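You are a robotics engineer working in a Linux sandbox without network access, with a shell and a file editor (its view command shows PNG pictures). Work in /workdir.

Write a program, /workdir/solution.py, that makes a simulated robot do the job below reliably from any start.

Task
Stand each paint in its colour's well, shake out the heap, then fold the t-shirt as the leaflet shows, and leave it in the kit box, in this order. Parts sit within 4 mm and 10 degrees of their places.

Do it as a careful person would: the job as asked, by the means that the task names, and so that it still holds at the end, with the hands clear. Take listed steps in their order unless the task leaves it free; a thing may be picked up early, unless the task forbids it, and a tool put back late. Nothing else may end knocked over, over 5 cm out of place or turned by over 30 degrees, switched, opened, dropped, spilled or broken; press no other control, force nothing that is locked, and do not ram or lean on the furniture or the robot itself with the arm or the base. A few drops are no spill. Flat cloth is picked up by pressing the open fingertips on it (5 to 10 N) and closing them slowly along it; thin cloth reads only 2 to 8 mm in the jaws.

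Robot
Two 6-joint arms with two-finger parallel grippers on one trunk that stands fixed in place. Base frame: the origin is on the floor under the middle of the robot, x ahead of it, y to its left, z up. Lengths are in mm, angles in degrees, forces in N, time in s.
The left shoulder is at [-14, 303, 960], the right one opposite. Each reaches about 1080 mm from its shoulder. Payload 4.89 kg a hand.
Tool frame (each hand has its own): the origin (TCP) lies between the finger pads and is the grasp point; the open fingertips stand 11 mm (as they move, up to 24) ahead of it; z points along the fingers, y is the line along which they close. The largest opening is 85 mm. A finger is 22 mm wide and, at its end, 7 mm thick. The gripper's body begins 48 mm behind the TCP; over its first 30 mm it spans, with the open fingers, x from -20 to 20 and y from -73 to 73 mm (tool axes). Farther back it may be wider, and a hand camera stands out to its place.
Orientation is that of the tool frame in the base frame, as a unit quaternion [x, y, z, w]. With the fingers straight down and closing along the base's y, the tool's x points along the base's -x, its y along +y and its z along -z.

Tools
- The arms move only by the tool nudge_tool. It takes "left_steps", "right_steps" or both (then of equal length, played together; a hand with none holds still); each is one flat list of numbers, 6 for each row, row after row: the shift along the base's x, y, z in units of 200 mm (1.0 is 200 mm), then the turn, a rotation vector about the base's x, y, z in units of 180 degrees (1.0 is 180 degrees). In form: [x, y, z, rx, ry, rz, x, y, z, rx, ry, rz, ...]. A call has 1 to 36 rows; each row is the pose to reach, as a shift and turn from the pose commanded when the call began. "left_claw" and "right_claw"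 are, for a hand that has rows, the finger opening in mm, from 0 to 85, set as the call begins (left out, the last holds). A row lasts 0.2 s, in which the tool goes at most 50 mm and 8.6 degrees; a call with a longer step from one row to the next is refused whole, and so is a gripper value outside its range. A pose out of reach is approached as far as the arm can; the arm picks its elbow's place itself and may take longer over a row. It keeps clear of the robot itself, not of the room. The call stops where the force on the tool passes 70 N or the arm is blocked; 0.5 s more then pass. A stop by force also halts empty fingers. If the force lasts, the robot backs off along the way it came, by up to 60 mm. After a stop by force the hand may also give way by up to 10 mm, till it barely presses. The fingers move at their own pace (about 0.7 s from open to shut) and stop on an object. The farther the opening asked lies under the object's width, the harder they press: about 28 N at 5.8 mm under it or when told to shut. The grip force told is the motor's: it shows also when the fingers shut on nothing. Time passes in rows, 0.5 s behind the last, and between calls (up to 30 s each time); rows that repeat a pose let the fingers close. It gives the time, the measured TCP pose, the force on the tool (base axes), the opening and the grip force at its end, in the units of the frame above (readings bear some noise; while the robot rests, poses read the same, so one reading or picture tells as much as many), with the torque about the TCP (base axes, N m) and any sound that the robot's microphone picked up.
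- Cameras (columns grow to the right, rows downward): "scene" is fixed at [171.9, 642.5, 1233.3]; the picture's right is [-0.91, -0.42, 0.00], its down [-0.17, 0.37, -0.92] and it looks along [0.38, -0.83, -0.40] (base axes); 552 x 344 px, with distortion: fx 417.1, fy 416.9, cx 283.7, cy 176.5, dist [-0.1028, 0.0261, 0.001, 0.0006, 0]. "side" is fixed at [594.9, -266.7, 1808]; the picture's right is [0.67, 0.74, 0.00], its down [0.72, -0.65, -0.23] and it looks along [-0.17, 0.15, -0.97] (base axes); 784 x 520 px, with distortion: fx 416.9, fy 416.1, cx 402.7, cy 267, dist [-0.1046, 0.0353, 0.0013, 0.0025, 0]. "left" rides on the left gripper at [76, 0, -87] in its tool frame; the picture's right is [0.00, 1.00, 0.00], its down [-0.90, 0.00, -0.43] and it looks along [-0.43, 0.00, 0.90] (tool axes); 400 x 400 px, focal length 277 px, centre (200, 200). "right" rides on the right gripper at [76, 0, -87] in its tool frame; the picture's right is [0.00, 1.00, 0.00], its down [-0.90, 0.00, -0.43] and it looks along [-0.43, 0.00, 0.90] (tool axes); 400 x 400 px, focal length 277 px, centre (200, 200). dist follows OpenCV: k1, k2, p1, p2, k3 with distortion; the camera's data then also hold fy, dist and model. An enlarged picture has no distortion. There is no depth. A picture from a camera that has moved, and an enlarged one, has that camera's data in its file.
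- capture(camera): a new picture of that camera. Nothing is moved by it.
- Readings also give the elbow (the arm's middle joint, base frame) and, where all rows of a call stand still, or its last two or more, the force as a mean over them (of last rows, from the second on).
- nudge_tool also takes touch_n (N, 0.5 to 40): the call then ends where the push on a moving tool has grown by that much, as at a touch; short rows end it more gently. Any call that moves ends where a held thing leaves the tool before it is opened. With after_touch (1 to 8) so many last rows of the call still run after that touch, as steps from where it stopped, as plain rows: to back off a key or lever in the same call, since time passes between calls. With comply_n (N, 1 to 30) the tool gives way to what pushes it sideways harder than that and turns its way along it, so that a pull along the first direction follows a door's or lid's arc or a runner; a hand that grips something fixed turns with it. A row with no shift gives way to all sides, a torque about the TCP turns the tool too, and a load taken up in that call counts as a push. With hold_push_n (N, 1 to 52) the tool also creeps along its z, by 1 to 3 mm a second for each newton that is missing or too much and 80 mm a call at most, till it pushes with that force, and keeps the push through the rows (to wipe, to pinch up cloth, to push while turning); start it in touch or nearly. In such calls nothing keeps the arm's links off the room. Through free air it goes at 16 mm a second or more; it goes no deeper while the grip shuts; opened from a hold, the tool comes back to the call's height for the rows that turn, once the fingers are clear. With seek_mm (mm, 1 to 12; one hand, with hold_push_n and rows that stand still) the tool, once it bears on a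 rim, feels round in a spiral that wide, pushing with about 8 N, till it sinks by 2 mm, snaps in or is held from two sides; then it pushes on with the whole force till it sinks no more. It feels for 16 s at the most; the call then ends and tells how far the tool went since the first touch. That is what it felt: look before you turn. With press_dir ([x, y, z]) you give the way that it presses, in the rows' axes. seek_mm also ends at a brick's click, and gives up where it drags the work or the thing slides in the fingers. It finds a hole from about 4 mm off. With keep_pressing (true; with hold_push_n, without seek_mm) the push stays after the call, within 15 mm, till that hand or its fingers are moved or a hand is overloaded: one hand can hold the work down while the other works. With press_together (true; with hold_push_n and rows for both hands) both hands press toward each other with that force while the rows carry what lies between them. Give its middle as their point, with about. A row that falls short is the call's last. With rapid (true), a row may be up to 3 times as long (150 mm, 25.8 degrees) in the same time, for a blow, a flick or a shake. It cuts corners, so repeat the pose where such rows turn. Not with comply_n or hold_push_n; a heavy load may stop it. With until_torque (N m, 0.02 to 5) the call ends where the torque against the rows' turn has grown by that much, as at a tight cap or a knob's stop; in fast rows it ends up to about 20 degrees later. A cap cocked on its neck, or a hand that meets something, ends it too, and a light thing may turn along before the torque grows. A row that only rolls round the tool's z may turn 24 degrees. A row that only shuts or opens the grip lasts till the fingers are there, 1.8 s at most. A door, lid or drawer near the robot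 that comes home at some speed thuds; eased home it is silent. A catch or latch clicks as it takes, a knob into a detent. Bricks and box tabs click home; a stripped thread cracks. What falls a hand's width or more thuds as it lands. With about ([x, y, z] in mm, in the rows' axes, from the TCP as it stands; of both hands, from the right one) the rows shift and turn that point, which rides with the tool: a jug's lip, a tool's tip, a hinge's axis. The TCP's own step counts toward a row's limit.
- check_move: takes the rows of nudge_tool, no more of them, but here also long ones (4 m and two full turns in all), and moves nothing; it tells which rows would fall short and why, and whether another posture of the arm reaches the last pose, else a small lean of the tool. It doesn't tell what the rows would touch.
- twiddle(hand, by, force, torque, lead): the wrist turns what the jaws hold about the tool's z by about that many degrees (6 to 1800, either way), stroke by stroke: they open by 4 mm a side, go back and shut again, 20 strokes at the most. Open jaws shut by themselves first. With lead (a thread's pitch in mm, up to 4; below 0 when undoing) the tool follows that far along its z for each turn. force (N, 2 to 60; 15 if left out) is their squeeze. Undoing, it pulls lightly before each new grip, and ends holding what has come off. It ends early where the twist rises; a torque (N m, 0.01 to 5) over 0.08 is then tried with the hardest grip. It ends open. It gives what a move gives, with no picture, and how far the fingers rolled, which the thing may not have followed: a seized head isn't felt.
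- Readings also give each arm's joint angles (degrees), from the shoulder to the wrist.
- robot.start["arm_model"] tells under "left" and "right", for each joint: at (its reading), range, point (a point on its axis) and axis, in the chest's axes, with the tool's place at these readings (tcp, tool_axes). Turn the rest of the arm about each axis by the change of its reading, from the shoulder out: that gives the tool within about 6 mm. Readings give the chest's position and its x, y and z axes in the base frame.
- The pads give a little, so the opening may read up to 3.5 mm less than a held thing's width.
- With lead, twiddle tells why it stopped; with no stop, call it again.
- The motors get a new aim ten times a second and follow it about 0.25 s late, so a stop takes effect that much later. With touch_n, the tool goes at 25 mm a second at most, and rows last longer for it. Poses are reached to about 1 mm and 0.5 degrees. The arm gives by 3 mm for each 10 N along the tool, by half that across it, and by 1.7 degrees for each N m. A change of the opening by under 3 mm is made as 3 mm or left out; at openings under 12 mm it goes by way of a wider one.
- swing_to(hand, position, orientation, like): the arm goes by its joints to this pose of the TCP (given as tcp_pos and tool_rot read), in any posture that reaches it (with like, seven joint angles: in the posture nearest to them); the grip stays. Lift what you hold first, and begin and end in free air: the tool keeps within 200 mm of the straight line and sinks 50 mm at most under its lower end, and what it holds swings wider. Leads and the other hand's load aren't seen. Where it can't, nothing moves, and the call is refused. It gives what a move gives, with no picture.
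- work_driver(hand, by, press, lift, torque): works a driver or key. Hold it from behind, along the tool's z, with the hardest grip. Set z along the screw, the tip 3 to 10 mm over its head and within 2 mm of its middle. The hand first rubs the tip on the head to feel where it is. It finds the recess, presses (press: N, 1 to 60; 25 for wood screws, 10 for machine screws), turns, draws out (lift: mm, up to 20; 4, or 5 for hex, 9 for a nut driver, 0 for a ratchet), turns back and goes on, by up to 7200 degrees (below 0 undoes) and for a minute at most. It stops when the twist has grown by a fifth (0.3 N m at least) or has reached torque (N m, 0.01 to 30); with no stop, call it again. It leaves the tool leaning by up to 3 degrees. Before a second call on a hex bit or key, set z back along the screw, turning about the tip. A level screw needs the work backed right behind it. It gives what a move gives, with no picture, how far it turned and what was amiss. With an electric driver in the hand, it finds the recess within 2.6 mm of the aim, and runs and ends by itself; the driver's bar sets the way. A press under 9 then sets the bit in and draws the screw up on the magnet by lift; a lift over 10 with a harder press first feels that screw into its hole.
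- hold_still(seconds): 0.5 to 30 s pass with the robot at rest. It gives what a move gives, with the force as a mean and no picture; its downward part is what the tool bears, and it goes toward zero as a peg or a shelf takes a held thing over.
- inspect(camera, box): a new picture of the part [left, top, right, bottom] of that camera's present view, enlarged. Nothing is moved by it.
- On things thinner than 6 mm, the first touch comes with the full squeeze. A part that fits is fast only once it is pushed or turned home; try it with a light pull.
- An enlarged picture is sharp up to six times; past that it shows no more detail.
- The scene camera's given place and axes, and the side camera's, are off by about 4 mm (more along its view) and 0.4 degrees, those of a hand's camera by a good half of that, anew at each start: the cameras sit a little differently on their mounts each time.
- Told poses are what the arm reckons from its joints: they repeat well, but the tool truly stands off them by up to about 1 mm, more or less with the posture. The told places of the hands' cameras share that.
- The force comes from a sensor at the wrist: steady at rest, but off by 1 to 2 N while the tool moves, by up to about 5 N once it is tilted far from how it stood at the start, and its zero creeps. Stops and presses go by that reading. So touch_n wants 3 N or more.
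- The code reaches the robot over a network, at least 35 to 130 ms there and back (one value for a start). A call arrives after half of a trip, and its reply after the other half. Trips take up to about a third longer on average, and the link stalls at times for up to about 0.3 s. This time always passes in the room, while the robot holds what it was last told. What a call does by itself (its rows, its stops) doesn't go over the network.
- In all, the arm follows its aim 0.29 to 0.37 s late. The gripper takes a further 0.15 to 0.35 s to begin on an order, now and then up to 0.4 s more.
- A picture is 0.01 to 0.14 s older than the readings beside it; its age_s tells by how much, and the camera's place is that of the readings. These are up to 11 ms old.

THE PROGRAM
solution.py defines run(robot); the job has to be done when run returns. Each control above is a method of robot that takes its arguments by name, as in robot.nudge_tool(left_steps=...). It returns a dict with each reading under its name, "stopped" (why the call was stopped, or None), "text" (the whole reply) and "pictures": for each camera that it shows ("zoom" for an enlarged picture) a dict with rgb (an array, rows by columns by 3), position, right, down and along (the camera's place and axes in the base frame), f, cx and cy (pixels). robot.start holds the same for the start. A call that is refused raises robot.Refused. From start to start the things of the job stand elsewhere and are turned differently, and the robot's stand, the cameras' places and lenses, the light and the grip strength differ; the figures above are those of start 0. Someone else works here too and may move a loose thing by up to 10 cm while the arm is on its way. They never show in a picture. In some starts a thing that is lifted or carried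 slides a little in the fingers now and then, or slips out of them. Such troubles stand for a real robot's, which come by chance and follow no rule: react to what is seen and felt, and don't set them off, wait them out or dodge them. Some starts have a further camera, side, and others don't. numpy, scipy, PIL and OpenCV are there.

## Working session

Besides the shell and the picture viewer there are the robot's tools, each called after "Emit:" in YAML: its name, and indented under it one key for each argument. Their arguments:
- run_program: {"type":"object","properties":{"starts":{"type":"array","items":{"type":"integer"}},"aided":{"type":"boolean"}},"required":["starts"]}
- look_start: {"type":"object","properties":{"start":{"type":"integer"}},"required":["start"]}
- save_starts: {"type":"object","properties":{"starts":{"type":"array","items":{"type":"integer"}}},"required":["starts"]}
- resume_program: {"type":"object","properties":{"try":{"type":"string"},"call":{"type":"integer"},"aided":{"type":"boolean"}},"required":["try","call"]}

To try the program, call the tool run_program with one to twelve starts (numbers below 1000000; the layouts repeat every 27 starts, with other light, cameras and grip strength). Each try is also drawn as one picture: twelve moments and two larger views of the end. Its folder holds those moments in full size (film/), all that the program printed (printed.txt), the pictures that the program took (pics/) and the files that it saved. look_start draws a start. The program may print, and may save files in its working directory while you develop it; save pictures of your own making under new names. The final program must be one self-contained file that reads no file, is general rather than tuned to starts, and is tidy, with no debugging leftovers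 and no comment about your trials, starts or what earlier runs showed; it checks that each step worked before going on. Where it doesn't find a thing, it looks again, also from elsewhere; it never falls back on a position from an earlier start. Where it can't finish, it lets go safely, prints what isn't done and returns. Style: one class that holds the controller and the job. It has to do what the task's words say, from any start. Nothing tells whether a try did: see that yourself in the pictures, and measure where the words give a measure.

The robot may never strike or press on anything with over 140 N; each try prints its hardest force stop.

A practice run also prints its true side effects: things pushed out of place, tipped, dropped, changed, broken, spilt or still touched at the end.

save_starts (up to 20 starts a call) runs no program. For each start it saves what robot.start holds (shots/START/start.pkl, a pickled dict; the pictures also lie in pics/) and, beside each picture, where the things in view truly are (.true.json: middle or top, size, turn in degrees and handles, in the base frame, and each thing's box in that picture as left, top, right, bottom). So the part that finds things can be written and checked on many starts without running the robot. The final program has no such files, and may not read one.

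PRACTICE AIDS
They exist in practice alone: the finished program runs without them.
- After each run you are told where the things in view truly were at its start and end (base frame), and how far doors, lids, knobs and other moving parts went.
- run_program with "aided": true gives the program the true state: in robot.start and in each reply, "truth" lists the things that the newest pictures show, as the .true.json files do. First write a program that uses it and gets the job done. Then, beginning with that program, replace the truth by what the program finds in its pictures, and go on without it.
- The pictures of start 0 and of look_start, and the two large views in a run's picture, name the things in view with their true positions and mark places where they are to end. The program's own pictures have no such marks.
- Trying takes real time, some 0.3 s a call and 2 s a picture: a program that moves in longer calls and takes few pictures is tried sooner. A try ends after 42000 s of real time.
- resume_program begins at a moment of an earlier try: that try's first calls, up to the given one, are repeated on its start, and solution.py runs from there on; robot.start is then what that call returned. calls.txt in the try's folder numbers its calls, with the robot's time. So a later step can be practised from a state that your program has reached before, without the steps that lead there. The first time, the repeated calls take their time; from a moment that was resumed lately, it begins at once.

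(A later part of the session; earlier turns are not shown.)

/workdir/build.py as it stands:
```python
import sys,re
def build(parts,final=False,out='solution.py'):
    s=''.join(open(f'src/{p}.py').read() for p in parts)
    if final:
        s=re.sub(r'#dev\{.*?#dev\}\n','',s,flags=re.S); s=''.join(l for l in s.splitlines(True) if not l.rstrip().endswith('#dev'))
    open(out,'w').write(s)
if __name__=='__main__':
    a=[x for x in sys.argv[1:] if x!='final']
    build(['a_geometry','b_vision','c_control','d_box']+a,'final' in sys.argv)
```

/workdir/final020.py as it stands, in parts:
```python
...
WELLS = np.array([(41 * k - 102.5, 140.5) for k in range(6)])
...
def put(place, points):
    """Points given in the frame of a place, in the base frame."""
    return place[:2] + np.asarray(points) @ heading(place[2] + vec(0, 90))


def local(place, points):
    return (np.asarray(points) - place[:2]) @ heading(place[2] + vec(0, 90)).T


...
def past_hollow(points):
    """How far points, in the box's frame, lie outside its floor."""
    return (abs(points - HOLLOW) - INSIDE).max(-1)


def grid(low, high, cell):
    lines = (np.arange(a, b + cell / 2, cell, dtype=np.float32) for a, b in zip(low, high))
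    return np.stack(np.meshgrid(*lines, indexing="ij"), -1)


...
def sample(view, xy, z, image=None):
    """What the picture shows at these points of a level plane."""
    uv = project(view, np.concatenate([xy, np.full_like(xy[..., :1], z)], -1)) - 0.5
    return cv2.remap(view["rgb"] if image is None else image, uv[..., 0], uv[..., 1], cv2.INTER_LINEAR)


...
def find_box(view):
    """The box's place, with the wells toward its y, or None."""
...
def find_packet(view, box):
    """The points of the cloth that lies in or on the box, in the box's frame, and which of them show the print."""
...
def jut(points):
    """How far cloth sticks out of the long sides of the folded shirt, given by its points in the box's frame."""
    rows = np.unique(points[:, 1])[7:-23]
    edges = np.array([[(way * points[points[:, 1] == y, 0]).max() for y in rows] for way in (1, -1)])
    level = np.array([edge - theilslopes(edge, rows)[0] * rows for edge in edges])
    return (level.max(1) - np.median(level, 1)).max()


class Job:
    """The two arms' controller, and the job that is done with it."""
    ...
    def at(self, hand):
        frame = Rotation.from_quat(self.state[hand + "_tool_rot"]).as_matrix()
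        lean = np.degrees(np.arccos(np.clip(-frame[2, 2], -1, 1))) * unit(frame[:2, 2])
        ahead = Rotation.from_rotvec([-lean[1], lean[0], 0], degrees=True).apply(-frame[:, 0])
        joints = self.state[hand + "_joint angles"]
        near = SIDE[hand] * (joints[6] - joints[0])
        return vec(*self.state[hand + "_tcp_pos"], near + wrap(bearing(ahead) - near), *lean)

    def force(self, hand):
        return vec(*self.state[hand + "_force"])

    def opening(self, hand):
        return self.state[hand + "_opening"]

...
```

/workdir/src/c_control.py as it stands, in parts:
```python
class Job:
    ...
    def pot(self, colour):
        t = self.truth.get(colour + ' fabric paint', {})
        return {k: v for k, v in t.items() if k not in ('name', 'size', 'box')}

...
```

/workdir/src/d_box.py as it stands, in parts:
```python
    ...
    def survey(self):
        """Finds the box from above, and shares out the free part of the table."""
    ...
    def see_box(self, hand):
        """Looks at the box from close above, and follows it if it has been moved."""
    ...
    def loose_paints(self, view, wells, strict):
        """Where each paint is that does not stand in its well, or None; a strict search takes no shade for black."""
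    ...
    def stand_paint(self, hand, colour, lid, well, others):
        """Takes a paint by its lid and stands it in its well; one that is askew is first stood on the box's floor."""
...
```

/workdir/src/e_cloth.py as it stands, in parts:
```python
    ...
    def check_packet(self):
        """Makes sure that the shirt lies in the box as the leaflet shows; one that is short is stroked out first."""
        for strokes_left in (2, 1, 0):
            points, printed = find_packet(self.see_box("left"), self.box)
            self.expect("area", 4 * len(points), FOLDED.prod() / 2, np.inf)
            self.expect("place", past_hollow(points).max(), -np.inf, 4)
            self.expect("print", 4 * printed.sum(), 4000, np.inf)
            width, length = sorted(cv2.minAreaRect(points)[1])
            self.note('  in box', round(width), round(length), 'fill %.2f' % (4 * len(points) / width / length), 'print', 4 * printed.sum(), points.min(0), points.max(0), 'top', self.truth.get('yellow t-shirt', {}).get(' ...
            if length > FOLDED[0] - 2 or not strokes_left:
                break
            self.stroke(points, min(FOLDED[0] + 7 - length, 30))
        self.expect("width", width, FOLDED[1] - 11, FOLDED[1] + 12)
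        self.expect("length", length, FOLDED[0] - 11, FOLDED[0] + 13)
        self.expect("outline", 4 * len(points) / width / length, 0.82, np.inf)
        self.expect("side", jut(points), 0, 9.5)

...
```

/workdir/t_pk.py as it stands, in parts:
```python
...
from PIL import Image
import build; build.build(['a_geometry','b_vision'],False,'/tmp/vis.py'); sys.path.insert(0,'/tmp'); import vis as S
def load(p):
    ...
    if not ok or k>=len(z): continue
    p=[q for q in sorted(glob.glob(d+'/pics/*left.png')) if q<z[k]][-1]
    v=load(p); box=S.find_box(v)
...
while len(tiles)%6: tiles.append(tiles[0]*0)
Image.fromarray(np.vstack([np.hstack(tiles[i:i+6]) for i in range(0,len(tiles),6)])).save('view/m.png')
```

Emit:
run_program:
  starts: [216,219,221,225,226,230,231,236,237,238,239,242]
  aided: false

```text
start 216: the program ran to its end; ended at 474 s after 217 calls; force stops 0; side effects: none; picture: runs/020_start216/film.png
truly, at the start (base frame, mm): kit box middle [421.0, -195.0, 757.0], turned 64.0 degrees; red fabric paint middle [460.0, -141.0, 766.0], turned 64.0 degrees; orange fabric paint middle [468.0, -291.0, 766.0], turned 64.0 degrees; green fabric paint middle [430.0, -199.0, 766.0], turned 64.0 degrees; blue fabric paint middle [530.0, -172.0, 766.0], turned 64.0 degrees; purple fabric paint middle [399.0, -255.0, 766.0], turned 64.0 degrees; black fabric paint middle [503.0, -232.0, 766.0], turned 64.0 degrees; kit box inside top [443.0, -206.0, 745.0], turned 64.0 degrees; yellow t-shirt middle [874.0, -281.0, 772.0], its own corners (two of the hem, then the upper outer ends) [[794.0, -280.0, 741.0], [867.0, -277.0, 741.0], [917.0, -382.0, 741.0], [823.0, -200.0, 741.0]], the middle of its top edge [956.0, -308.0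, 745.0], 20% lying open; stamping kit leaflet middle [788.0, 123.0, 873.0], turned -87.0 degrees
truly, at the end (base frame, mm): kit box middle [423.0, -196.0, 757.0], turned 65.0 degrees; red fabric paint middle [251.0, -228.0, 766.0], turned 61.0 degrees; orange fabric paint middle [270.0, -191.0, 766.0], turned 64.0 degrees; green fabric paint middle [287.0, -153.0, 766.0], turned 60.0 degrees; blue fabric paint middle [304.0, -117.0, 766.0], turned 64.0 degrees; purple fabric paint middle [322.0, -79.0, 766.0], turned 69.0 degrees; black fabric paint middle [340.0, -42.0, 766.0], turned 65.0 degrees; kit box inside top [446.0, -206.0, 745.0], turned 65.0 degrees; yellow t-shirt middle [458.0, -208.0, 762.0], its own corners (two of the hem, then the upper outer ends) [[381.0, -259.0, 750.0], [414.0, -142.0, 747.0], [436.0, -191.0, 750.0], [412.0, -232.0, 749.0]], the middle of its top edge [348.0, -145.0, 747.0], 27% lying open

start 219: the program ran to its end; ended at 908 s after 421 calls; force stops 0; side effects: none; picture: runs/020_start219/film.png
truly, at the start (base frame, mm): kit box middle [600.0, -18.0, 757.0], turned 1.0 degrees; red fabric paint middle [666.0, -29.0, 766.0], turned 1.0 degrees; orange fabric paint middle [535.0, -102.0, 766.0], turned 1.0 degrees; green fabric paint middle [600.0, -28.0, 766.0], turned 1.0 degrees; blue fabric paint middle [669.0, -105.0, 766.0], turned 1.0 degrees; purple fabric paint middle [536.0, -24.0, 766.0], turned 1.0 degrees; black fabric paint middle [603.0, -108.0, 766.0], turned 1.0 degrees; kit box inside top [600.0, -43.0, 745.0], turned 1.0 degrees; yellow t-shirt middle [955.0, -121.0, 772.0], its own corners (two of the hem, then the upper outer ends) [[876.0, -110.0, 741.0], [949.0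, -116.0, 741.0], [985.0, -227.0, 741.0], [915.0, -35.0, 741.0]], the middle of its top edge [1033.0, -159.0, 745.0], 20% lying open; stamping kit leaflet middle [880.0, 286.0, 873.0], turned -84.0 degrees
truly, at the end (base frame, mm): kit box middle [596.0, -14.0, 757.0], turned 0.0 degrees; red fabric paint middle [493.0, 127.0, 766.0], turned 0.0 degrees; orange fabric paint middle [534.0, 128.0, 766.0], turned 1.0 degrees; green fabric paint middle [577.0, 127.0, 766.0], turned 0.0 degrees; blue fabric paint middle [617.0, 127.0, 766.0], turned -2.0 degrees; purple fabric paint middle [659.0, 127.0, 766.0], turned -5.0 degrees; black fabric paint middle [700.0, 127.0, 766.0], turned -4.0 degrees; kit box inside top [596.0, -39.0, 745.0], turned 0.0 degrees; yellow t-shirt middle [600.0, -46.0, 761.0], its own corners (two of the hem, then the upper outer ends) [[551.0, -2.0, 751.0], [612.0, 7.0, 747.0], [620.0, -21.0, 764.0], [592.0, 27.0, 757.0]], the middle of its top edge [620.0, 77.0, 747.0], 25% lying open
Trying again: the green paint slipped out of the fingers.
Trying again: the blue paint slipped out of the fingers.
Folding the t-shirt anew: the folded t-shirt's width is amiss.
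Trying again: the orange paint is not to be seen.

start 221: the program ran to its end; ended at 1242 s after 543 calls; force stops 0; side effects: none; picture: runs/020_start221/film.png
truly, at the start (base frame, mm): kit box middle [471.0, -42.0, 757.0], turned -125.0 degrees; red fabric paint middle [424.0, -89.0, 766.0], turned -125.0 degrees; orange fabric paint middle [441.0, 61.0, 766.0], turned -125.0 degrees; green fabric paint middle [463.0, -36.0, 766.0], turned -125.0 degrees; blue fabric paint middle [360.0, -47.0, 766.0], turned -125.0 degrees; purple fabric paint middle [503.0, 14.0, 766.0], turned -125.0 degrees; black fabric paint middle [397.0, 9.0, 766.0], turned -125.0 degrees; kit box inside top [451.0, -27.0, 745.0], turned -125.0 degrees; yellow t-shirt middle [857.0, -71.0, 772.0], its own corners (two of the hem, then the upper outer ends) [[787.0, -108.0, 741.0], [849.0, -70.0, 741.0], [943.0, -140.0, 741.0], [775.0, -24.0, 741.0]], the middle of its top edge [943.0, -57.0, 745.0], 21% lying open; stamping kit leaflet middle [821.0, 255.0, 873.0], turned -87.0 degrees
truly, at the end (base frame, mm): kit box middle [477.0, -38.0, 757.0], turned -125.0 degrees; red fabric paint middle [651.0, -36.0, 766.0], turned -122.0 degrees; orange fabric paint middle [628.0, -69.0, 766.0], turned -126.0 degrees; green fabric paint middle [604.0, -103.0, 766.0], turned -124.0 degrees; blue fabric paint middle [581.0, -137.0, 766.0], turned -123.0 degrees; purple fabric paint middle [557.0, -171.0, 766.0], turned -126.0 degrees; black fabric paint middle [533.0, -204.0, 766.0], turned -124.0 degrees; kit box inside top [457.0, -24.0, 745.0], turned -125.0 degrees; yellow t-shirt middle [444.0, -18.0, 762.0], its own corners (two of the hem, then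 the upper outer ends) [[525.0, -5.0, 749.0], [475.0, -106.0, 749.0], [454.0, -65.0, 758.0], [502.0, -4.0, 764.0]], the middle of its top edge [547.0, -87.0, 747.0], 28% lying open; stamping kit leaflet middle [821.0, 255.0, 873.0], turned -87.0 degrees
Trying again: the t-shirt slipped or caught.
Trying again: the t-shirt slipped or caught.
Trying again: the t-shirt slipped or caught.
Trying again: the t-shirt slipped or caught.
Folding the t-shirt anew: the t-shirt does not spread out.
Folding the t-shirt anew: the folded t-shirt's width is amiss.

start 225: the program ran to its end; ended at 495 s after 225 calls; force stops 0; side effects: none; picture: runs/020_start225/film.png
truly, at the start (base frame, mm): kit box middle [476.0, -43.0, 757.0], turned 52.0 degrees; red fabric paint middle [526.0, 2.0, 766.0], turned 52.0 degrees; orange fabric paint middle [502.0, -147.0, 766.0], turned 52.0 degrees; green fabric paint middle [484.0, -49.0, 766.0], turned 52.0 degrees; blue fabric paint middle [587.0, -44.0, 766.0], turned 52.0 degrees; purple fabric paint middle [441.0, -97.0, 766.0], turned 52.0 degrees; black fabric paint middle [548.0, -97.0, 766.0], turned 52.0 degrees; kit box inside top [496.0, -58.0, 745.0], turned 52.0 degrees; yellow t-shirt middle [832.0, -55.0, 772.0], its own corners (two of the hem, then the upper outer ends) [[754.0, -67.0, 741.0], [825.0, -52.0, 741.0], [890.0, -149.0, 741.0], [770.0, 16.0, 741.0]], the middle of its top edge [918.0, -70.0, 745.0], 21% lying open; stamping kit leaflet middle [805.0, 300.0, 873.0], turned -90.0 degrees
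truly, at the end (base frame, mm): kit box middle [473.0, -46.0, 757.0], turned 51.0 degrees; red fabric paint middle [299.0, -36.0, 766.0], turned 46.0 degrees; orange fabric paint middle [324.0, -4.0, 766.0], turned 44.0 degrees; green fabric paint middle [350.0, 28.0, 766.0], turned 46.0 degrees; blue fabric paint middle [377.0, 59.0, 766.0], turned 50.0 degrees; purple fabric paint middle [402.0, 92.0, 766.0], turned 54.0 degrees; black fabric paint middle [429.0, 124.0, 766.0], turned 54.0 degrees; kit box inside top [493.0, -61.0, 745.0], turned 51.0 degrees; yellow t-shirt middle [506.0, -77.0, 763.0], its own corners (two of the hem, then the upper outer ends) [[418.0, -75.0, 747.0], [473.0, -17.0, 747.0], [489.0, -69.0, 763.0], [473.0, -40.0, 774.0]], the middle of its top edge [435.0, 18.0, 747.0], 26% lying open; stamping kit leaflet middle [805.0, 300.0, 873.0], turned -90.0 degrees

start 226: the program ran to its end; ended at 512 s after 235 calls; force stops 0; side effects: none; picture: runs/020_start226/film.png
truly, at the start (base frame, mm): kit box middle [384.0, 23.0, 757.0], turned -162.0 degrees; red fabric paint middle [317.0, 15.0, 766.0], turned -162.0 degrees; orange fabric paint middle [421.0, 123.0, 766.0], turned -162.0 degrees; green fabric paint middle [381.0, 33.0, 766.0], turned -162.0 degrees; blue fabric paint middle [292.0, 87.0, 766.0], turned -162.0 degrees; purple fabric paint middle [443.0, 48.0, 766.0], turned -162.0 degrees; black fabric paint middle [354.0, 108.0, 766.0], turned -162.0 degrees; kit box inside top [376.0, 47.0, 745.0], turned -162.0 degrees; yellow t-shirt middle [839.0, -71.0, 772.0], its own corners (two of the hem, then the upper outer ends) [[762.0, -89.0, 741.0], [832.0, -69.0, 741.0], [904.0,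 -161.0, 741.0], [773.0, -4.0, 741.0]], the middle of its top edge [926.0, -80.0, 745.0], 21% lying open; stamping kit leaflet middle [764.0, 310.0, 873.0], turned -105.0 degrees
truly, at the end (base frame, mm): kit box middle [393.0, 25.0, 757.0], turned -162.0 degrees; red fabric paint middle [533.0, -79.0, 766.0], turned -161.0 degrees; orange fabric paint middle [494.0, -91.0, 766.0], turned -162.0 degrees; green fabric paint middle [454.0, -103.0, 766.0], turned -161.0 degrees; blue fabric paint middle [415.0, -116.0, 766.0], turned -162.0 degrees; purple fabric paint middle [376.0, -128.0, 766.0], turned -161.0 degrees; black fabric paint middle [337.0, -140.0, 766.0], turned -158.0 degrees; kit box inside top [385.0, 49.0, 745.0], turned -162.0 degrees; yellow t-shirt middle [383.0, 61.0, 762.0], its own corners (two of the hem, then the upper outer ends) [[464.0, 32.0, 747.0], [358.0, -18.0, 750.0], [378.0, 23.0, 761.0], [451.0, 50.0, 767.0]], the middle of its top edge [418.0, -52.0, 748.0], 27% lying open; stamping kit leaflet middle [764.0, 310.0, 873.0], turned -105.0 degrees

start 230: the program ran to its end; ended at 738 s after 345 calls; force stops 0; side effects: none; picture: runs/020_start230/film.png
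truly, at the start (base frame, mm): kit box middle [543.0, 123.0, 757.0], turned 156.0 degrees; red fabric paint middle [488.0, 161.0, 766.0], turned 156.0 degrees; orange fabric paint middle [638.0, 172.0, 766.0], turned 156.0 degrees; green fabric paint middle [547.0, 132.0, 766.0], turned 156.0 degrees; blue fabric paint middle [517.0, 231.0, 766.0], turned 156.0 degrees; purple fabric paint middle [604.0, 102.0, 766.0], turned 156.0 degrees; black fabric paint middle [578.0, 206.0, 766.0], turned 156.0 degrees; kit box inside top [553.0, 146.0, 745.0], turned 156.0 degrees; yellow t-shirt middle [891.0, -125.0, 772.0], its own corners (two of the hem, then the upper outer ends) [[813.0, -137.0, 741.0], [884.0, -122.0, 741.0], [949.0, -219.0, 741.0], [829.0, -54.0, 741.0]], the middle of its top edge [977.0, -140.0, 745.0], 20% lying open; stamping kit leaflet middle [858.0, 215.0, 873.0], turned -86.0 degrees
truly, at the end (base frame, mm): kit box middle [544.0, 122.0, 757.0], turned 156.0 degrees; red fabric paint middle [579.0, -50.0, 766.0], turned 157.0 degrees; orange fabric paint middle [541.0, -33.0, 766.0], turned 158.0 degrees; green fabric paint middle [504.0, -15.0, 766.0], turned 157.0 degrees; blue fabric paint middle [466.0, 2.0, 766.0], turned 160.0 degrees; purple fabric paint middle [429.0, 18.0, 766.0], turned 159.0 degrees; black fabric paint middle [392.0, 35.0, 766.0], turned 160.0 degrees; kit box inside top [555.0, 144.0, 745.0], turned 156.0 degrees; yellow t-shirt middle [562.0, 157.0, 762.0], its own corners (two of the hem, then the upper outer ends) [[580.0, 64.0, 750.0], [483.0, 107.0, 748.0], [553.0, 145.0, 750.0], [571.0, 102.0, 770.0]], the middle of its top edge [508.0, 53.0, 747.0], 26% lying open
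Folding the t-shirt anew: an arm did not get where it was sent.

start 231: the program ran to its end; ended at 430 s after 210 calls; force stops 0; side effects: none; picture: runs/020_start231/film.png
truly, at the start (base frame, mm): kit box middle [490.0, -27.0, 757.0], turned 125.0 degrees; red fabric paint middle [463.0, 34.0, 766.0], turned 125.0 degrees; orange fabric paint middle [597.0, -34.0, 766.0], turned 125.0 degrees; green fabric paint middle [498.0, -21.0, 766.0], turned 125.0 degrees; blue fabric paint middle [524.0, 79.0, 766.0], turned 125.0 degrees; purple fabric paint middle [531.0, -76.0, 766.0], turned 125.0 degrees; black fabric paint middle [563.0, 26.0, 766.0], turned 125.0 degrees; kit box inside top [511.0, -13.0, 745.0], turned 125.0 degrees; yellow t-shirt middle [905.0, -166.0, 772.0], its own corners (two of the hem, then the upper outer ends) [[827.0, -158.0, 741.0], [899.0, -162.0, 741.0], [938.0, -272.0, 741.0], [864.0, -81.0, 741.0]], the middle of its top edge [984.0, -202.0, 745.0], 20% lying open; stamping kit leaflet middle [837.0, 171.0, 873.0], turned -90.0 degrees
truly, at the end (base frame, mm): kit box middle [485.0, -25.0, 757.0], turned 127.0 degrees; red fabric paint middle [433.0, -192.0, 766.0], turned 125.0 degrees; orange fabric paint middle [409.0, -159.0, 766.0], turned 122.0 degrees; green fabric paint middle [384.0, -125.0, 766.0], turned 129.0 degrees; blue fabric paint middle [359.0, -93.0, 766.0], turned 131.0 degrees; purple fabric paint middle [334.0, -60.0, 766.0], turned 131.0 degrees; black fabric paint middle [310.0, -27.0, 766.0], turned 132.0 degrees; kit box inside top [505.0, -10.0, 745.0], turned 127.0 degrees; yellow t-shirt middle [534.0, 2.0, 761.0], its own corners (two of the hem, then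 the upper outer ends) [[498.0, -78.0, 747.0], [435.0, -5.0, 747.0], [512.0, -26.0, 754.0], [523.0, -52.0, 759.0]], the middle of its top edge [439.0, -67.0, 747.0], 27% lying open

start 236: the program ran to its end; ended at 426 s after 214 calls; force stops 0; side effects: none; picture: runs/020_start236/film.png
truly, at the start (base frame, mm): kit box middle [499.0, -127.0, 757.0], turned -78.0 degrees; red fabric paint middle [502.0, -194.0, 766.0], turned -78.0 degrees; orange fabric paint middle [403.0, -80.0, 766.0], turned -78.0 degrees; green fabric paint middle [489.0, -129.0, 766.0], turned -78.0 degrees; blue fabric paint middle [428.0, -212.0, 766.0], turned -78.0 degrees; purple fabric paint middle [479.0, -66.0, 766.0], turned -78.0 degrees; black fabric paint middle [412.0, -148.0, 766.0], turned -78.0 degrees; kit box inside top [475.0, -132.0, 745.0], turned -78.0 degrees; yellow t-shirt middle [901.0, -181.0, 772.0], its own corners (two of the hem, then the upper outer ends) [[823.0, -195.0, 741.0], [894.0, -178.0, 741.0], [962.0, -273.0, 741.0], [837.0, -112.0, 741.0]], the middle of its top edge [987.0, -193.0, 745.0], 21% lying open; stamping kit leaflet middle [838.0, 217.0, 873.0], turned -97.0 degrees
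truly, at the end (base frame, mm): kit box middle [502.0, -121.0, 757.0], turned -78.0 degrees; red fabric paint middle [618.0, 8.0, 766.0], turned -74.0 degrees; orange fabric paint middle [626.0, -32.0, 766.0], turned -79.0 degrees; green fabric paint middle [635.0, -72.0, 766.0], turned -79.0 degrees; blue fabric paint middle [644.0, -113.0, 766.0], turned -79.0 degrees; purple fabric paint middle [652.0, -153.0, 766.0], turned -81.0 degrees; black fabric paint middle [661.0, -193.0, 766.0], turned -83.0 degrees; kit box inside top [477.0, -126.0, 745.0], turned -78.0 degrees; yellow t-shirt middle [458.0, -139.0, 760.0], its own corners (two of the hem, then the upper outer ends) [[518.0, -61.0, 750.0], [532.0, -145.0, 750.0], [483.0, -126.0, 757.0], [480.0, -101.0, 756.0]], the middle of its top edge [585.0, -126.0, 747.0], 27% lying open

start 237: the program ran to its end; ended at 509 s after 248 calls; force stops 0; side effects: none; picture: runs/020_start237/film.png
truly, at the start (base frame, mm): kit box middle [448.0, 16.0, 757.0], turned 145.0 degrees; red fabric paint middle [401.0, 63.0, 766.0], turned 145.0 degrees; orange fabric paint middle [550.0, 47.0, 766.0], turned 145.0 degrees; green fabric paint middle [454.0, 24.0, 766.0], turned 145.0 degrees; blue fabric paint middle [442.0, 127.0, 766.0], turned 145.0 degrees; purple fabric paint middle [504.0, -16.0, 766.0], turned 145.0 degrees; black fabric paint middle [498.0, 91.0, 766.0], turned 145.0 degrees; kit box inside top [462.0, 36.0, 745.0], turned 145.0 degrees; yellow t-shirt middle [879.0, -52.0, 772.0], its own corners (two of the hem, then the upper outer ends) [[799.0, -51.0, 741.0], [872.0, -48.0, 741.0], [922.0, -153.0, 741.0], [829.0, 28.0, 741.0]], the middle of its top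 edge [961.0, -80.0, 745.0], 20% lying open; stamping kit leaflet middle [843.0, 312.0, 873.0], turned -88.0 degrees
truly, at the end (base frame, mm): kit box middle [445.0, 19.0, 757.0], turned 146.0 degrees; red fabric paint middle [450.0, -156.0, 766.0], turned 145.0 degrees; orange fabric paint middle [416.0, -133.0, 766.0], turned 144.0 degrees; green fabric paint middle [382.0, -109.0, 766.0], turned 149.0 degrees; blue fabric paint middle [348.0, -86.0, 766.0], turned 148.0 degrees; purple fabric paint middle [314.0, -63.0, 766.0], turned 147.0 degrees; black fabric paint middle [280.0, -40.0, 766.0], turned 147.0 degrees; kit box inside top [459.0, 39.0, 745.0], turned 146.0 degrees; yellow t-shirt middle [469.0, 59.0, 760.0], its own corners (two of the hem, then the upper outer ends) [[461.0, -32.0, 747.0], [404.0, 16.0, 748.0], [442.0, 31.0, 751.0], [477.0, 12.0, 763.0]], the middle of its top edge [401.0, -48.0, 747.0], 27% lying open; stamping kit leaflet middle [843.0, 312.0, 873.0], turned -88.0 degrees
Trying again: the orange paint slipped out of the fingers.

start 238: the program ran to its end; ended at 408 s after 194 calls; force stops 0; side effects: none; picture: runs/020_start238/film.png
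truly, at the start (base frame, mm): kit box middle [586.0, 103.0, 757.0], turned -175.0 degrees; red fabric paint middle [519.0, 110.0, 766.0], turned -175.0 degrees; orange fabric paint middle [645.0, 192.0, 766.0], turned -175.0 degrees; green fabric paint middle [585.0, 113.0, 766.0], turned -175.0 degrees; blue fabric paint middle [511.0, 185.0, 766.0], turned -175.0 degrees; purple fabric paint middle [649.0, 114.0, 766.0], turned -175.0 degrees; black fabric paint middle [577.0, 193.0, 766.0], turned -175.0 degrees; kit box inside top [584.0, 128.0, 745.0], turned -175.0 degrees; yellow t-shirt middle [969.0, -122.0, 772.0], its own corners (two of the hem, then the upper outer ends) [[889.0, -121.0, 741.0], [962.0, -118.0, 741.0], [1011.0, -224.0, 741.0], [919.0, -41.0, 741.0]], the middle of its top edge [1051.0, -150.0, 745.0], 21% lying open; stamping kit leaflet middle [897.0, 206.0, 873.0], turned -94.0 degrees
truly, at the end (base frame, mm): kit box middle [587.0, 104.0, 757.0], turned -171.0 degrees; red fabric paint middle [712.0, -19.0, 766.0], turned -177.0 degrees; orange fabric paint middle [671.0, -26.0, 766.0], turned -169.0 degrees; green fabric paint middle [629.0, -32.0, 766.0], turned -166.0 degrees; blue fabric paint middle [590.0, -39.0, 766.0], turned -170.0 degrees; purple fabric paint middle [549.0, -46.0, 766.0], turned -173.0 degrees; black fabric paint middle [509.0, -52.0, 766.0], turned -175.0 degrees; kit box inside top [583.0, 128.0, 745.0], turned -171.0 degrees; yellow t-shirt middle [575.0, 139.0, 761.0], its own corners (two of the hem, then the upper outer ends) [[646.0, 72.0, 751.0], [564.0, 71.0, 749.0], [610.0, 111.0, 753.0], [592.0, 90.0, 759.0]], the middle of its top edge [579.0, 22.0, 747.0], 26% lying open

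start 239: the program ran to its end; ended at 453 s after 212 calls; force stops 0; side effects: none; picture: runs/020_start239/film.png
truly, at the start (base frame, mm): kit box middle [550.0, 143.0, 757.0], turned -132.0 degrees; red fabric paint middle [497.0, 102.0, 766.0], turned -132.0 degrees; orange fabric paint middle [531.0, 248.0, 766.0], turned -132.0 degrees; green fabric paint middle [543.0, 150.0, 766.0], turned -132.0 degrees; blue fabric paint middle [439.0, 151.0, 766.0], turned -132.0 degrees; purple fabric paint middle [588.0, 195.0, 766.0], turned -132.0 degrees; black fabric paint middle [482.0, 201.0, 766.0], turned -132.0 degrees; kit box inside top [531.0, 160.0, 745.0], turned -132.0 degrees; yellow t-shirt middle [948.0, 6.0, 772.0], its own corners (two of the hem, then the upper outer ends) [[869.0, 9.0, 741.0], [942.0, 10.0, 741.0], [987.0, -97.0, 741.0], [901.0, 87.0, 745.0]], the middle of its top edge [1029.0, -25.0, 745.0], 21% lying open; stamping kit leaflet middle [904.0, 293.0, 873.0], turned -87.0 degrees
truly, at the end (base frame, mm): kit box middle [551.0, 148.0, 757.0], turned -131.0 degrees; red fabric paint middle [725.0, 132.0, 766.0], turned -132.0 degrees; orange fabric paint middle [698.0, 102.0, 766.0], turned -133.0 degrees; green fabric paint middle [671.0, 70.0, 766.0], turned -135.0 degrees; blue fabric paint middle [644.0, 40.0, 766.0], turned -131.0 degrees; purple fabric paint middle [617.0, 9.0, 766.0], turned -131.0 degrees; black fabric paint middle [590.0, -21.0, 766.0], turned -128.0 degrees; kit box inside top [532.0, 164.0, 745.0], turned -131.0 degrees; yellow t-shirt middle [515.0, 172.0, 761.0], its own corners (two of the hem, then the upper outer ends) [[599.0, 161.0, 746.0], [535.0, 86.0,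 747.0], [523.0, 114.0, 765.0], [548.0, 162.0, 758.0]], the middle of its top edge [600.0, 89.0, 747.0], 26% lying open

start 242: the program ran to its end; ended at 697 s after 371 calls; force stops 0; side effects: none; picture: runs/020_start242/film.png
truly, at the start (base frame, mm): kit box middle [484.0, -39.0, 757.0], turned -124.0 degrees; red fabric paint middle [437.0, -88.0, 766.0], turned -124.0 degrees; orange fabric paint middle [450.0, 62.0, 766.0], turned -124.0 degrees; green fabric paint middle [475.0, -34.0, 766.0], turned -124.0 degrees; blue fabric paint middle [373.0, -47.0, 766.0], turned -124.0 degrees; purple fabric paint middle [514.0, 18.0, 766.0], turned -124.0 degrees; black fabric paint middle [407.0, 9.0, 766.0], turned -124.0 degrees; kit box inside top [463.0, -25.0, 745.0], turned -124.0 degrees; yellow t-shirt middle [899.0, -181.0, 772.0], its own corners (two of the hem, then the upper outer ends) [[820.0, -176.0, 741.0], [893.0, -176.0, 741.0], [937.0, -285.0, 741.0], [854.0, -98.0, 741.0]], the middle of its top edge [980.0, -213.0, 745.0], 21% lying open; stamping kit leaflet middle [853.0, 304.0, 873.0], turned -86.0 degrees
truly, at the end (base frame, mm): kit box middle [589.0, -53.0, 757.0], turned -150.0 degrees; red fabric paint middle [752.0, -129.0, 776.0], turned -142.0 degrees; orange fabric paint middle [616.0, 51.0, 766.0], turned -151.0 degrees; green fabric paint middle [679.0, -165.0, 766.0], turned -150.0 degrees; blue fabric paint middle [495.0, -8.0, 766.0], turned -150.0 degrees; purple fabric paint middle [606.0, -206.0, 766.0], turned -150.0 degrees; black fabric paint middle [554.0, 24.0, 766.0], turned -151.0 degrees; kit box inside top [576.0, -32.0, 745.0], turned -150.0 degrees; yellow t-shirt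 middle [899.0, -181.0, 772.0], its own corners (two of the hem, then the upper outer ends) [[820.0, -176.0, 741.0], [893.0, -176.0, 741.0], [937.0, -285.0, 741.0], [854.0, -98.0, 741.0]], the middle of its top edge [980.0, -213.0, 745.0], 21% lying open; stamping kit leaflet middle [853.0, 304.0, 873.0], turned -86.0 degrees
Trying again: the red paint slipped out of the fingers.
Trying again: an arm did not get where it was sent.
Trying again: an arm did not get where it was sent.
Not done: standing the paints, and so the t-shirt too (not all paints stand in their wells).
```

```bash
cd /workdir && cat > endv.py <<'E'
# end states of a final-build batch: endv.py BATCH
import sys,json,glob,re,numpy as np,cv2
from PIL import Image
import build; build.build(['a_geometry','b_vision'],False,'/tmp/vis.py'); sys.path.insert(0,'/tmp'); import vis as S
def load(p):
    v=json.load(open(p[:-4]+'.json')); v['rgb']=np.array(Image.open(p).convert('RGB')); return v
tiles=[]
for d in sorted(glob.glob(f'runs/{sys.argv[1]}_start*')):
    ps=sorted(glob.glob(d+'/pics/*left.png')+glob.glob(d+'/pics/*right.png'),key=lambda p:int(p.split('/')[-1].split('_')[0]))
    v=load(ps[-1]); box=S.find_box(v)
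    if box is None: print(d,'no box'); continue
    pts,pr=S.find_packet(v,box); txt=d[14:]
    if len(pts)>3000:
        w,l=sorted(cv2.minAreaRect(pts)[1]); txt+=f' {w:.0f}x{l:.0f}'
        print(d[5:],round(w),round(l),'fill %.2f'%(4*len(pts)/w/l),'print',4*pr.sum(),'jut %.0f'%S.jut(pts),'past %.0f'%S.past_hollow(pts).max())
    xy=S.grid((-140,-180),(140,195),1.15); t=S.sample(v,S.put(box,xy),S.FLOOR+14).copy(); cv2.putText(t,txt,(14,26),0,.5,(0,0,255),1); tiles.append(t)
while len(tiles)%4: tiles.append(tiles[0]*0)
Image.fromarray(np.vstack([np.hstack(tiles[i:i+4]) for i in range(0,len(tiles),4)])).save('view/m.png')
E
python endv.py 020; cmp solution.py final020.py
```

```text
020_start216 186 238 fill 0.86 print 7660 jut 11 past -19
020_start219 170 232 fill 0.87 print 7708 jut 8 past -11
020_start221 183 229 fill 0.93 print 8032 jut 2 past -21
020_start225 179 230 fill 0.87 print 7132 jut 4 past -15
020_start226 186 223 fill 0.89 print 7252 jut 3 past -23
020_start230 186 228 fill 0.88 print 7144 jut 6 past -23
020_start231 184 226 fill 0.91 print 7140 jut 3 past -7
020_start236 187 231 fill 0.86 print 6752 jut 4 past -11
020_start237 174 228 fill 0.92 print 6964 jut 2 past -23
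020_start238 183 227 fill 0.87 print 7524 jut 3 past -21
020_start239 186 224 fill 0.88 print 7324 jut 5 past -25
runs/020_start242 no box
```

View /workdir/view/m.png

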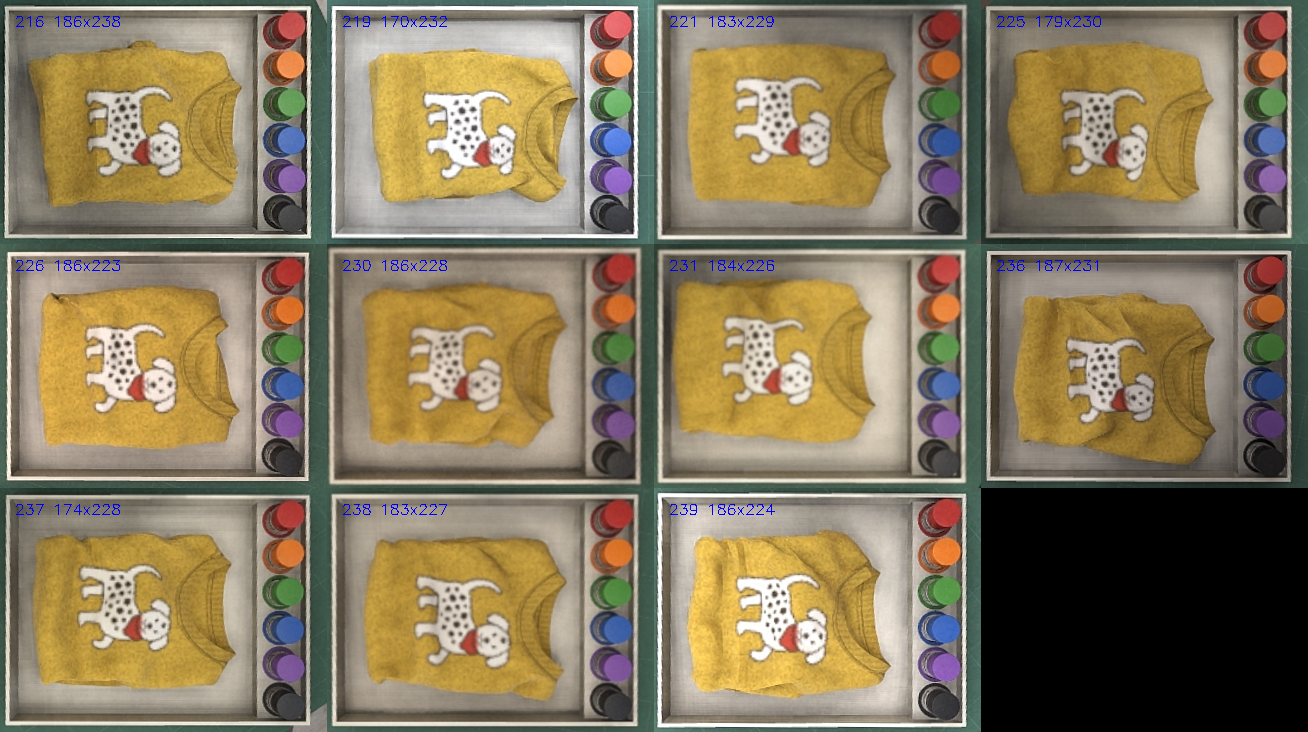

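View /workdir/runs/020_start242/film.png

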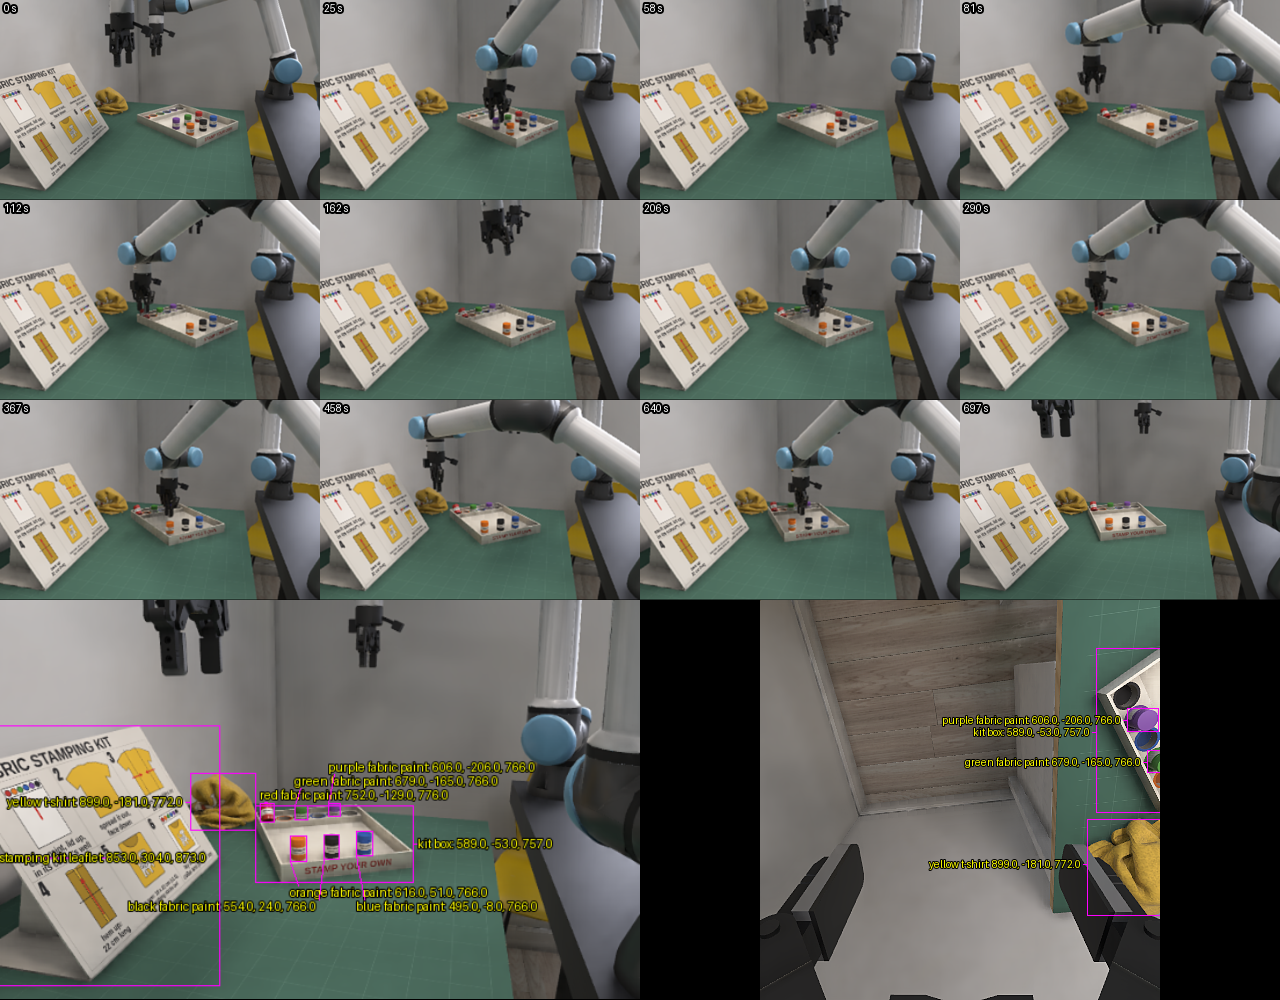

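```bash
cd /workdir && cat > t242.py <<'E'
import sys,json,glob,re,numpy as np,cv2
from PIL import Image
sys.path.insert(0,'/tmp'); import vis as S
def load(p):
    v=json.load(open(p[:-4]+'.json')); v['rgb']=np.array(Image.open(p).convert('RGB')); return v
d='runs/020_start242'
ps=sorted(glob.glob(d+'/pics/*left.png')+glob.glob(d+'/pics/*right.png'),key=lambda p:int(p.split('/')[-1].split('_')[0]))
tiles=[]; box=None
for p in ps[2:]:
    v=load(p); n=int(p.split('/')[-1].split('_')[0])
    if n<38 or n>175: continue
    if v['position'][2]>1100:
        b=S.find_box(v)
        if b is None: print(n,'none'); continue
        box=b; print(n,b.round(),end=' | ')
        xy=S.grid((-140,20),(-10,190),.8); t=S.sample(v,S.put(box,xy),S.LID).copy()
    elif box is not None:
        xy=S.grid((-140,20),(-10,190),.8); t=S.sample(v,S.put(box,xy),S.LID).copy()
    else: continue
    cv2.putText(t,f'{n} z{v["position"][2]:.0f}',(4,150),0,.5,(0,0,255),1); tiles.append(t)
while len(tiles)%6: tiles.append(tiles[0]*0)
Image.fromarray(np.vstack([np.hstack(tiles[i:i+6]) for i in range(0,len(tiles),6)])).save('view/m.png')
E
python t242.py; echo; sed -n 44,112p runs/020_start242/calls.txt | awk '{printf "%s:%s:%s ",$1,$2,substr($4,1,3)}'
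```

```text
46 [ 486.  -41. -123.] | 60 [ 486.  -41. -124.] | 77 [ 487.  -41. -124.] | 92 [ 492.  -42. -124.] | 107 [ 497.  -42. -126.] | 118 [ 496.  -42. -126.] | 134 [ 501.  -42. -127.] | 148 [ 505.  -42. -128.] | 162 [ 510.  -42. -129.] | 175 [ 514.  -42. -130.] | 
44:72.9:nud 45:75.2:nud 46:76.9:nud 47:77.0:cap 48:80.8:nud 49:80.8:cap 50:83.8:nud 51:83.8:cap 52:85.3:nud 53:85.3:cap 54:87.5:nud 55:89.4:nud 56:91.3:nud 57:92.4:nud 58:99.3:nud 59:101.6:nud 60:103.5:nud 61:103.6:cap 62:106.3:nud 63:106.3:cap 64:107.8:nud 65:107.8:cap 66:110.0:nud 67:111.9:nud 68:114.0:nud 69:115.1:nud 70:122.2:nud 71:124.5:nud 72:126.5:nud 73:126.5:cap 74:129.3:nud 75:129.3:cap 76:130.8:nud 77:130.8:cap 78:133.0:nud 79:134.9:nud 80:137.2:nud 81:138.2:nud 82:145.2:nud 83:147.5:nud 84:149.4:nud 85:149.5:cap 86:152.4:nud 87:152.4:cap 88:153.8:nud 89:153.9:cap 90:156.0:nud 91:158.2:nud 92:160.5:nud 93:162.3:nud 94:162.3:cap 95:166.0:nud 96:166.0:cap 97:168.6:nud 98:168.7:cap 99:170.1:nud 100:170.2:cap 101:172.3:nud 102:174.2:nud 103:176.1:nud 104:177.1:nud 105:184.1:nud 106:186.4:nud 107:188.4:nud 108:188.4:cap 109:191.1:nud 110:191.1:cap 111:192.3:nud 112:192.4:cap 
```

View /workdir/view/m.png

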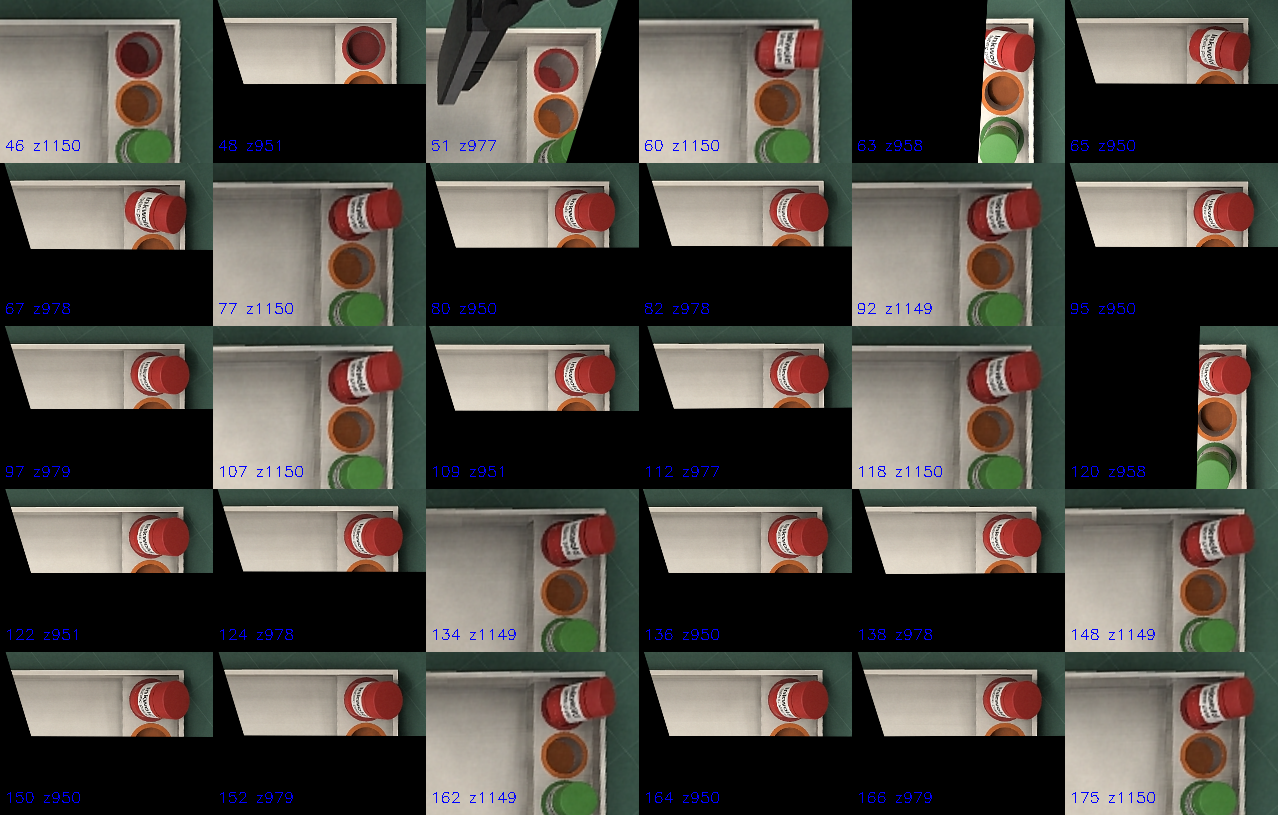

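```bash
cd /workdir && cp -r src src020 && cat > src/x_lean.py <<'E'

    zooms = False

    def peek(self):
        pass


def run(robot):
    np.set_printoptions(legacy='1.25', suppress=True)
    job = Job(robot)
    job.survey()
    hand = 'left'
    view = job.see_box(hand)
    print(job.box.round(1), job.pot('red'), local(job.box, job.pot('red')['centre'][:2]).round(1))
    inner = job.play
    def play(paths, claws=None, **o):
        ok = inner(paths, claws, **o)
        print('  ', local(job.box, job.at(hand)[:2]).round(), job.at(hand)[2:4].round(), job.opening(hand), job.force(hand), job.state['stopped'])
        return ok
    job.play = play
    loose = job.loose_paints(view, {'red': WELLS[0]}, 0)
    job.stand_paint(hand, 'red', loose['red'], WELLS[0], [])
    job.see_box(hand)
    print(job.box.round(1), job.pot('red'))
E
python build.py e_cloth x_lean; grep -n "gripped" src/d_box.py | head -2
```

```text
131:        self.log(f'gripped {colour} {lid.round(1)} {self.truth.get(colour + " fabric paint", {}).get("centre")}')  #dev
```

Emit:
resume_program:
  try: "020_start242"
  call: 73
  aided: true

```text
start 242: the program ran to its end; ended at 155 s after 17 calls; force stops 0; side effects: none; picture: runs/021_start242/film.png
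truly, at the start (base frame, mm): kit box middle [484.0, -39.0, 757.0], turned -124.0 degrees; red fabric paint middle [437.0, -88.0, 766.0], turned -124.0 degrees; orange fabric paint middle [450.0, 62.0, 766.0], turned -124.0 degrees; green fabric paint middle [475.0, -34.0, 766.0], turned -124.0 degrees; blue fabric paint middle [373.0, -47.0, 766.0], turned -124.0 degrees; purple fabric paint middle [514.0, 18.0, 766.0], turned -124.0 degrees; black fabric paint middle [407.0, 9.0, 766.0], turned -124.0 degrees; kit box inside top [463.0, -25.0, 745.0], turned -124.0 degrees; yellow t-shirt middle [899.0, -181.0, 772.0], its own corners (two of the hem, then the upper outer ends) [[820.0, -176.0, 741.0], [893.0, -176.0, 741.0], [937.0, -285.0, 741.0], [854.0, -98.0, 741.0]], the middle of its top edge [980.0, -213.0, 745.0], 21% lying open; stamping kit leaflet middle [853.0, 304.0, 873.0], turned -86.0 degrees
truly, at the end (base frame, mm): kit box middle [496.0, -40.0, 757.0], turned -126.0 degrees; red fabric paint middle [675.0, -44.0, 776.0], turned -118.0 degrees; orange fabric paint middle [467.0, 63.0, 766.0], turned -126.0 degrees; green fabric paint middle [622.0, -105.0, 766.0], turned -126.0 degrees; blue fabric paint middle [384.0, -42.0, 766.0], turned -126.0 degrees; purple fabric paint middle [573.0, -173.0, 766.0], turned -127.0 degrees; black fabric paint middle [422.0, 12.0, 766.0], turned -126.0 degrees; kit box inside top [476.0, -25.0, 745.0], turned -126.0 degrees; yellow t-shirt middle [899.0, -181.0, 772.0], its own corners (two of the hem, then the upper outer ends) [[820.0, -176.0, 741.0], [893.0, -176.0, 741.0], [937.0, -285.0, 741.0], [854.0, -98.0, 741.0]], the middle of its top edge [980.0, -213.0, 745.0], 21% lying open
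[ 491.7  -42.7 -124.4] {'centre': [669.0, -39.0, 776.0], 'yaw': -118.0, 'tilt': 40, 'foot_top_z': [748.0, 803.0]} [-103.2  144.3]
   [-179.  141.] [863.  55.] 44.4 [0.8 0.2 0.4] None
   [-184.  158.] [892.  56.] 44.4 [ 0.8 -0.3 -0.3] None
   [-101.  156.] [836.  55.] 44.4 [-0.1 -0.9  0.6] None
   [-102.  157.] [806.  55.] 44.8 [-0.6  1.1  6. ] None
   [-102.  158.] [840.  56.] 22.4 [ 0.8  0.3 -0.1] stopped in row 3 (left hand): the held thing left the tool; the commanded pose is now the measured one
   [-0. 50.] [785.  56.] 22.4 [ 1.5  0.  -0.1] None
   [ 0. 50.] [845.  56.] 42.4 [ 0.8 -0.2 -0.7] None
   [-57. -25.] [1049.   56.] 84.8 [-0.1  0.3  0.3] None
[ 498.   -41.4 -126.1] {'centre': [675.0, -44.0, 776.0], 'yaw': -118.0, 'tilt': 40, 'foot_top_z': [748.0, 803.0]}
```

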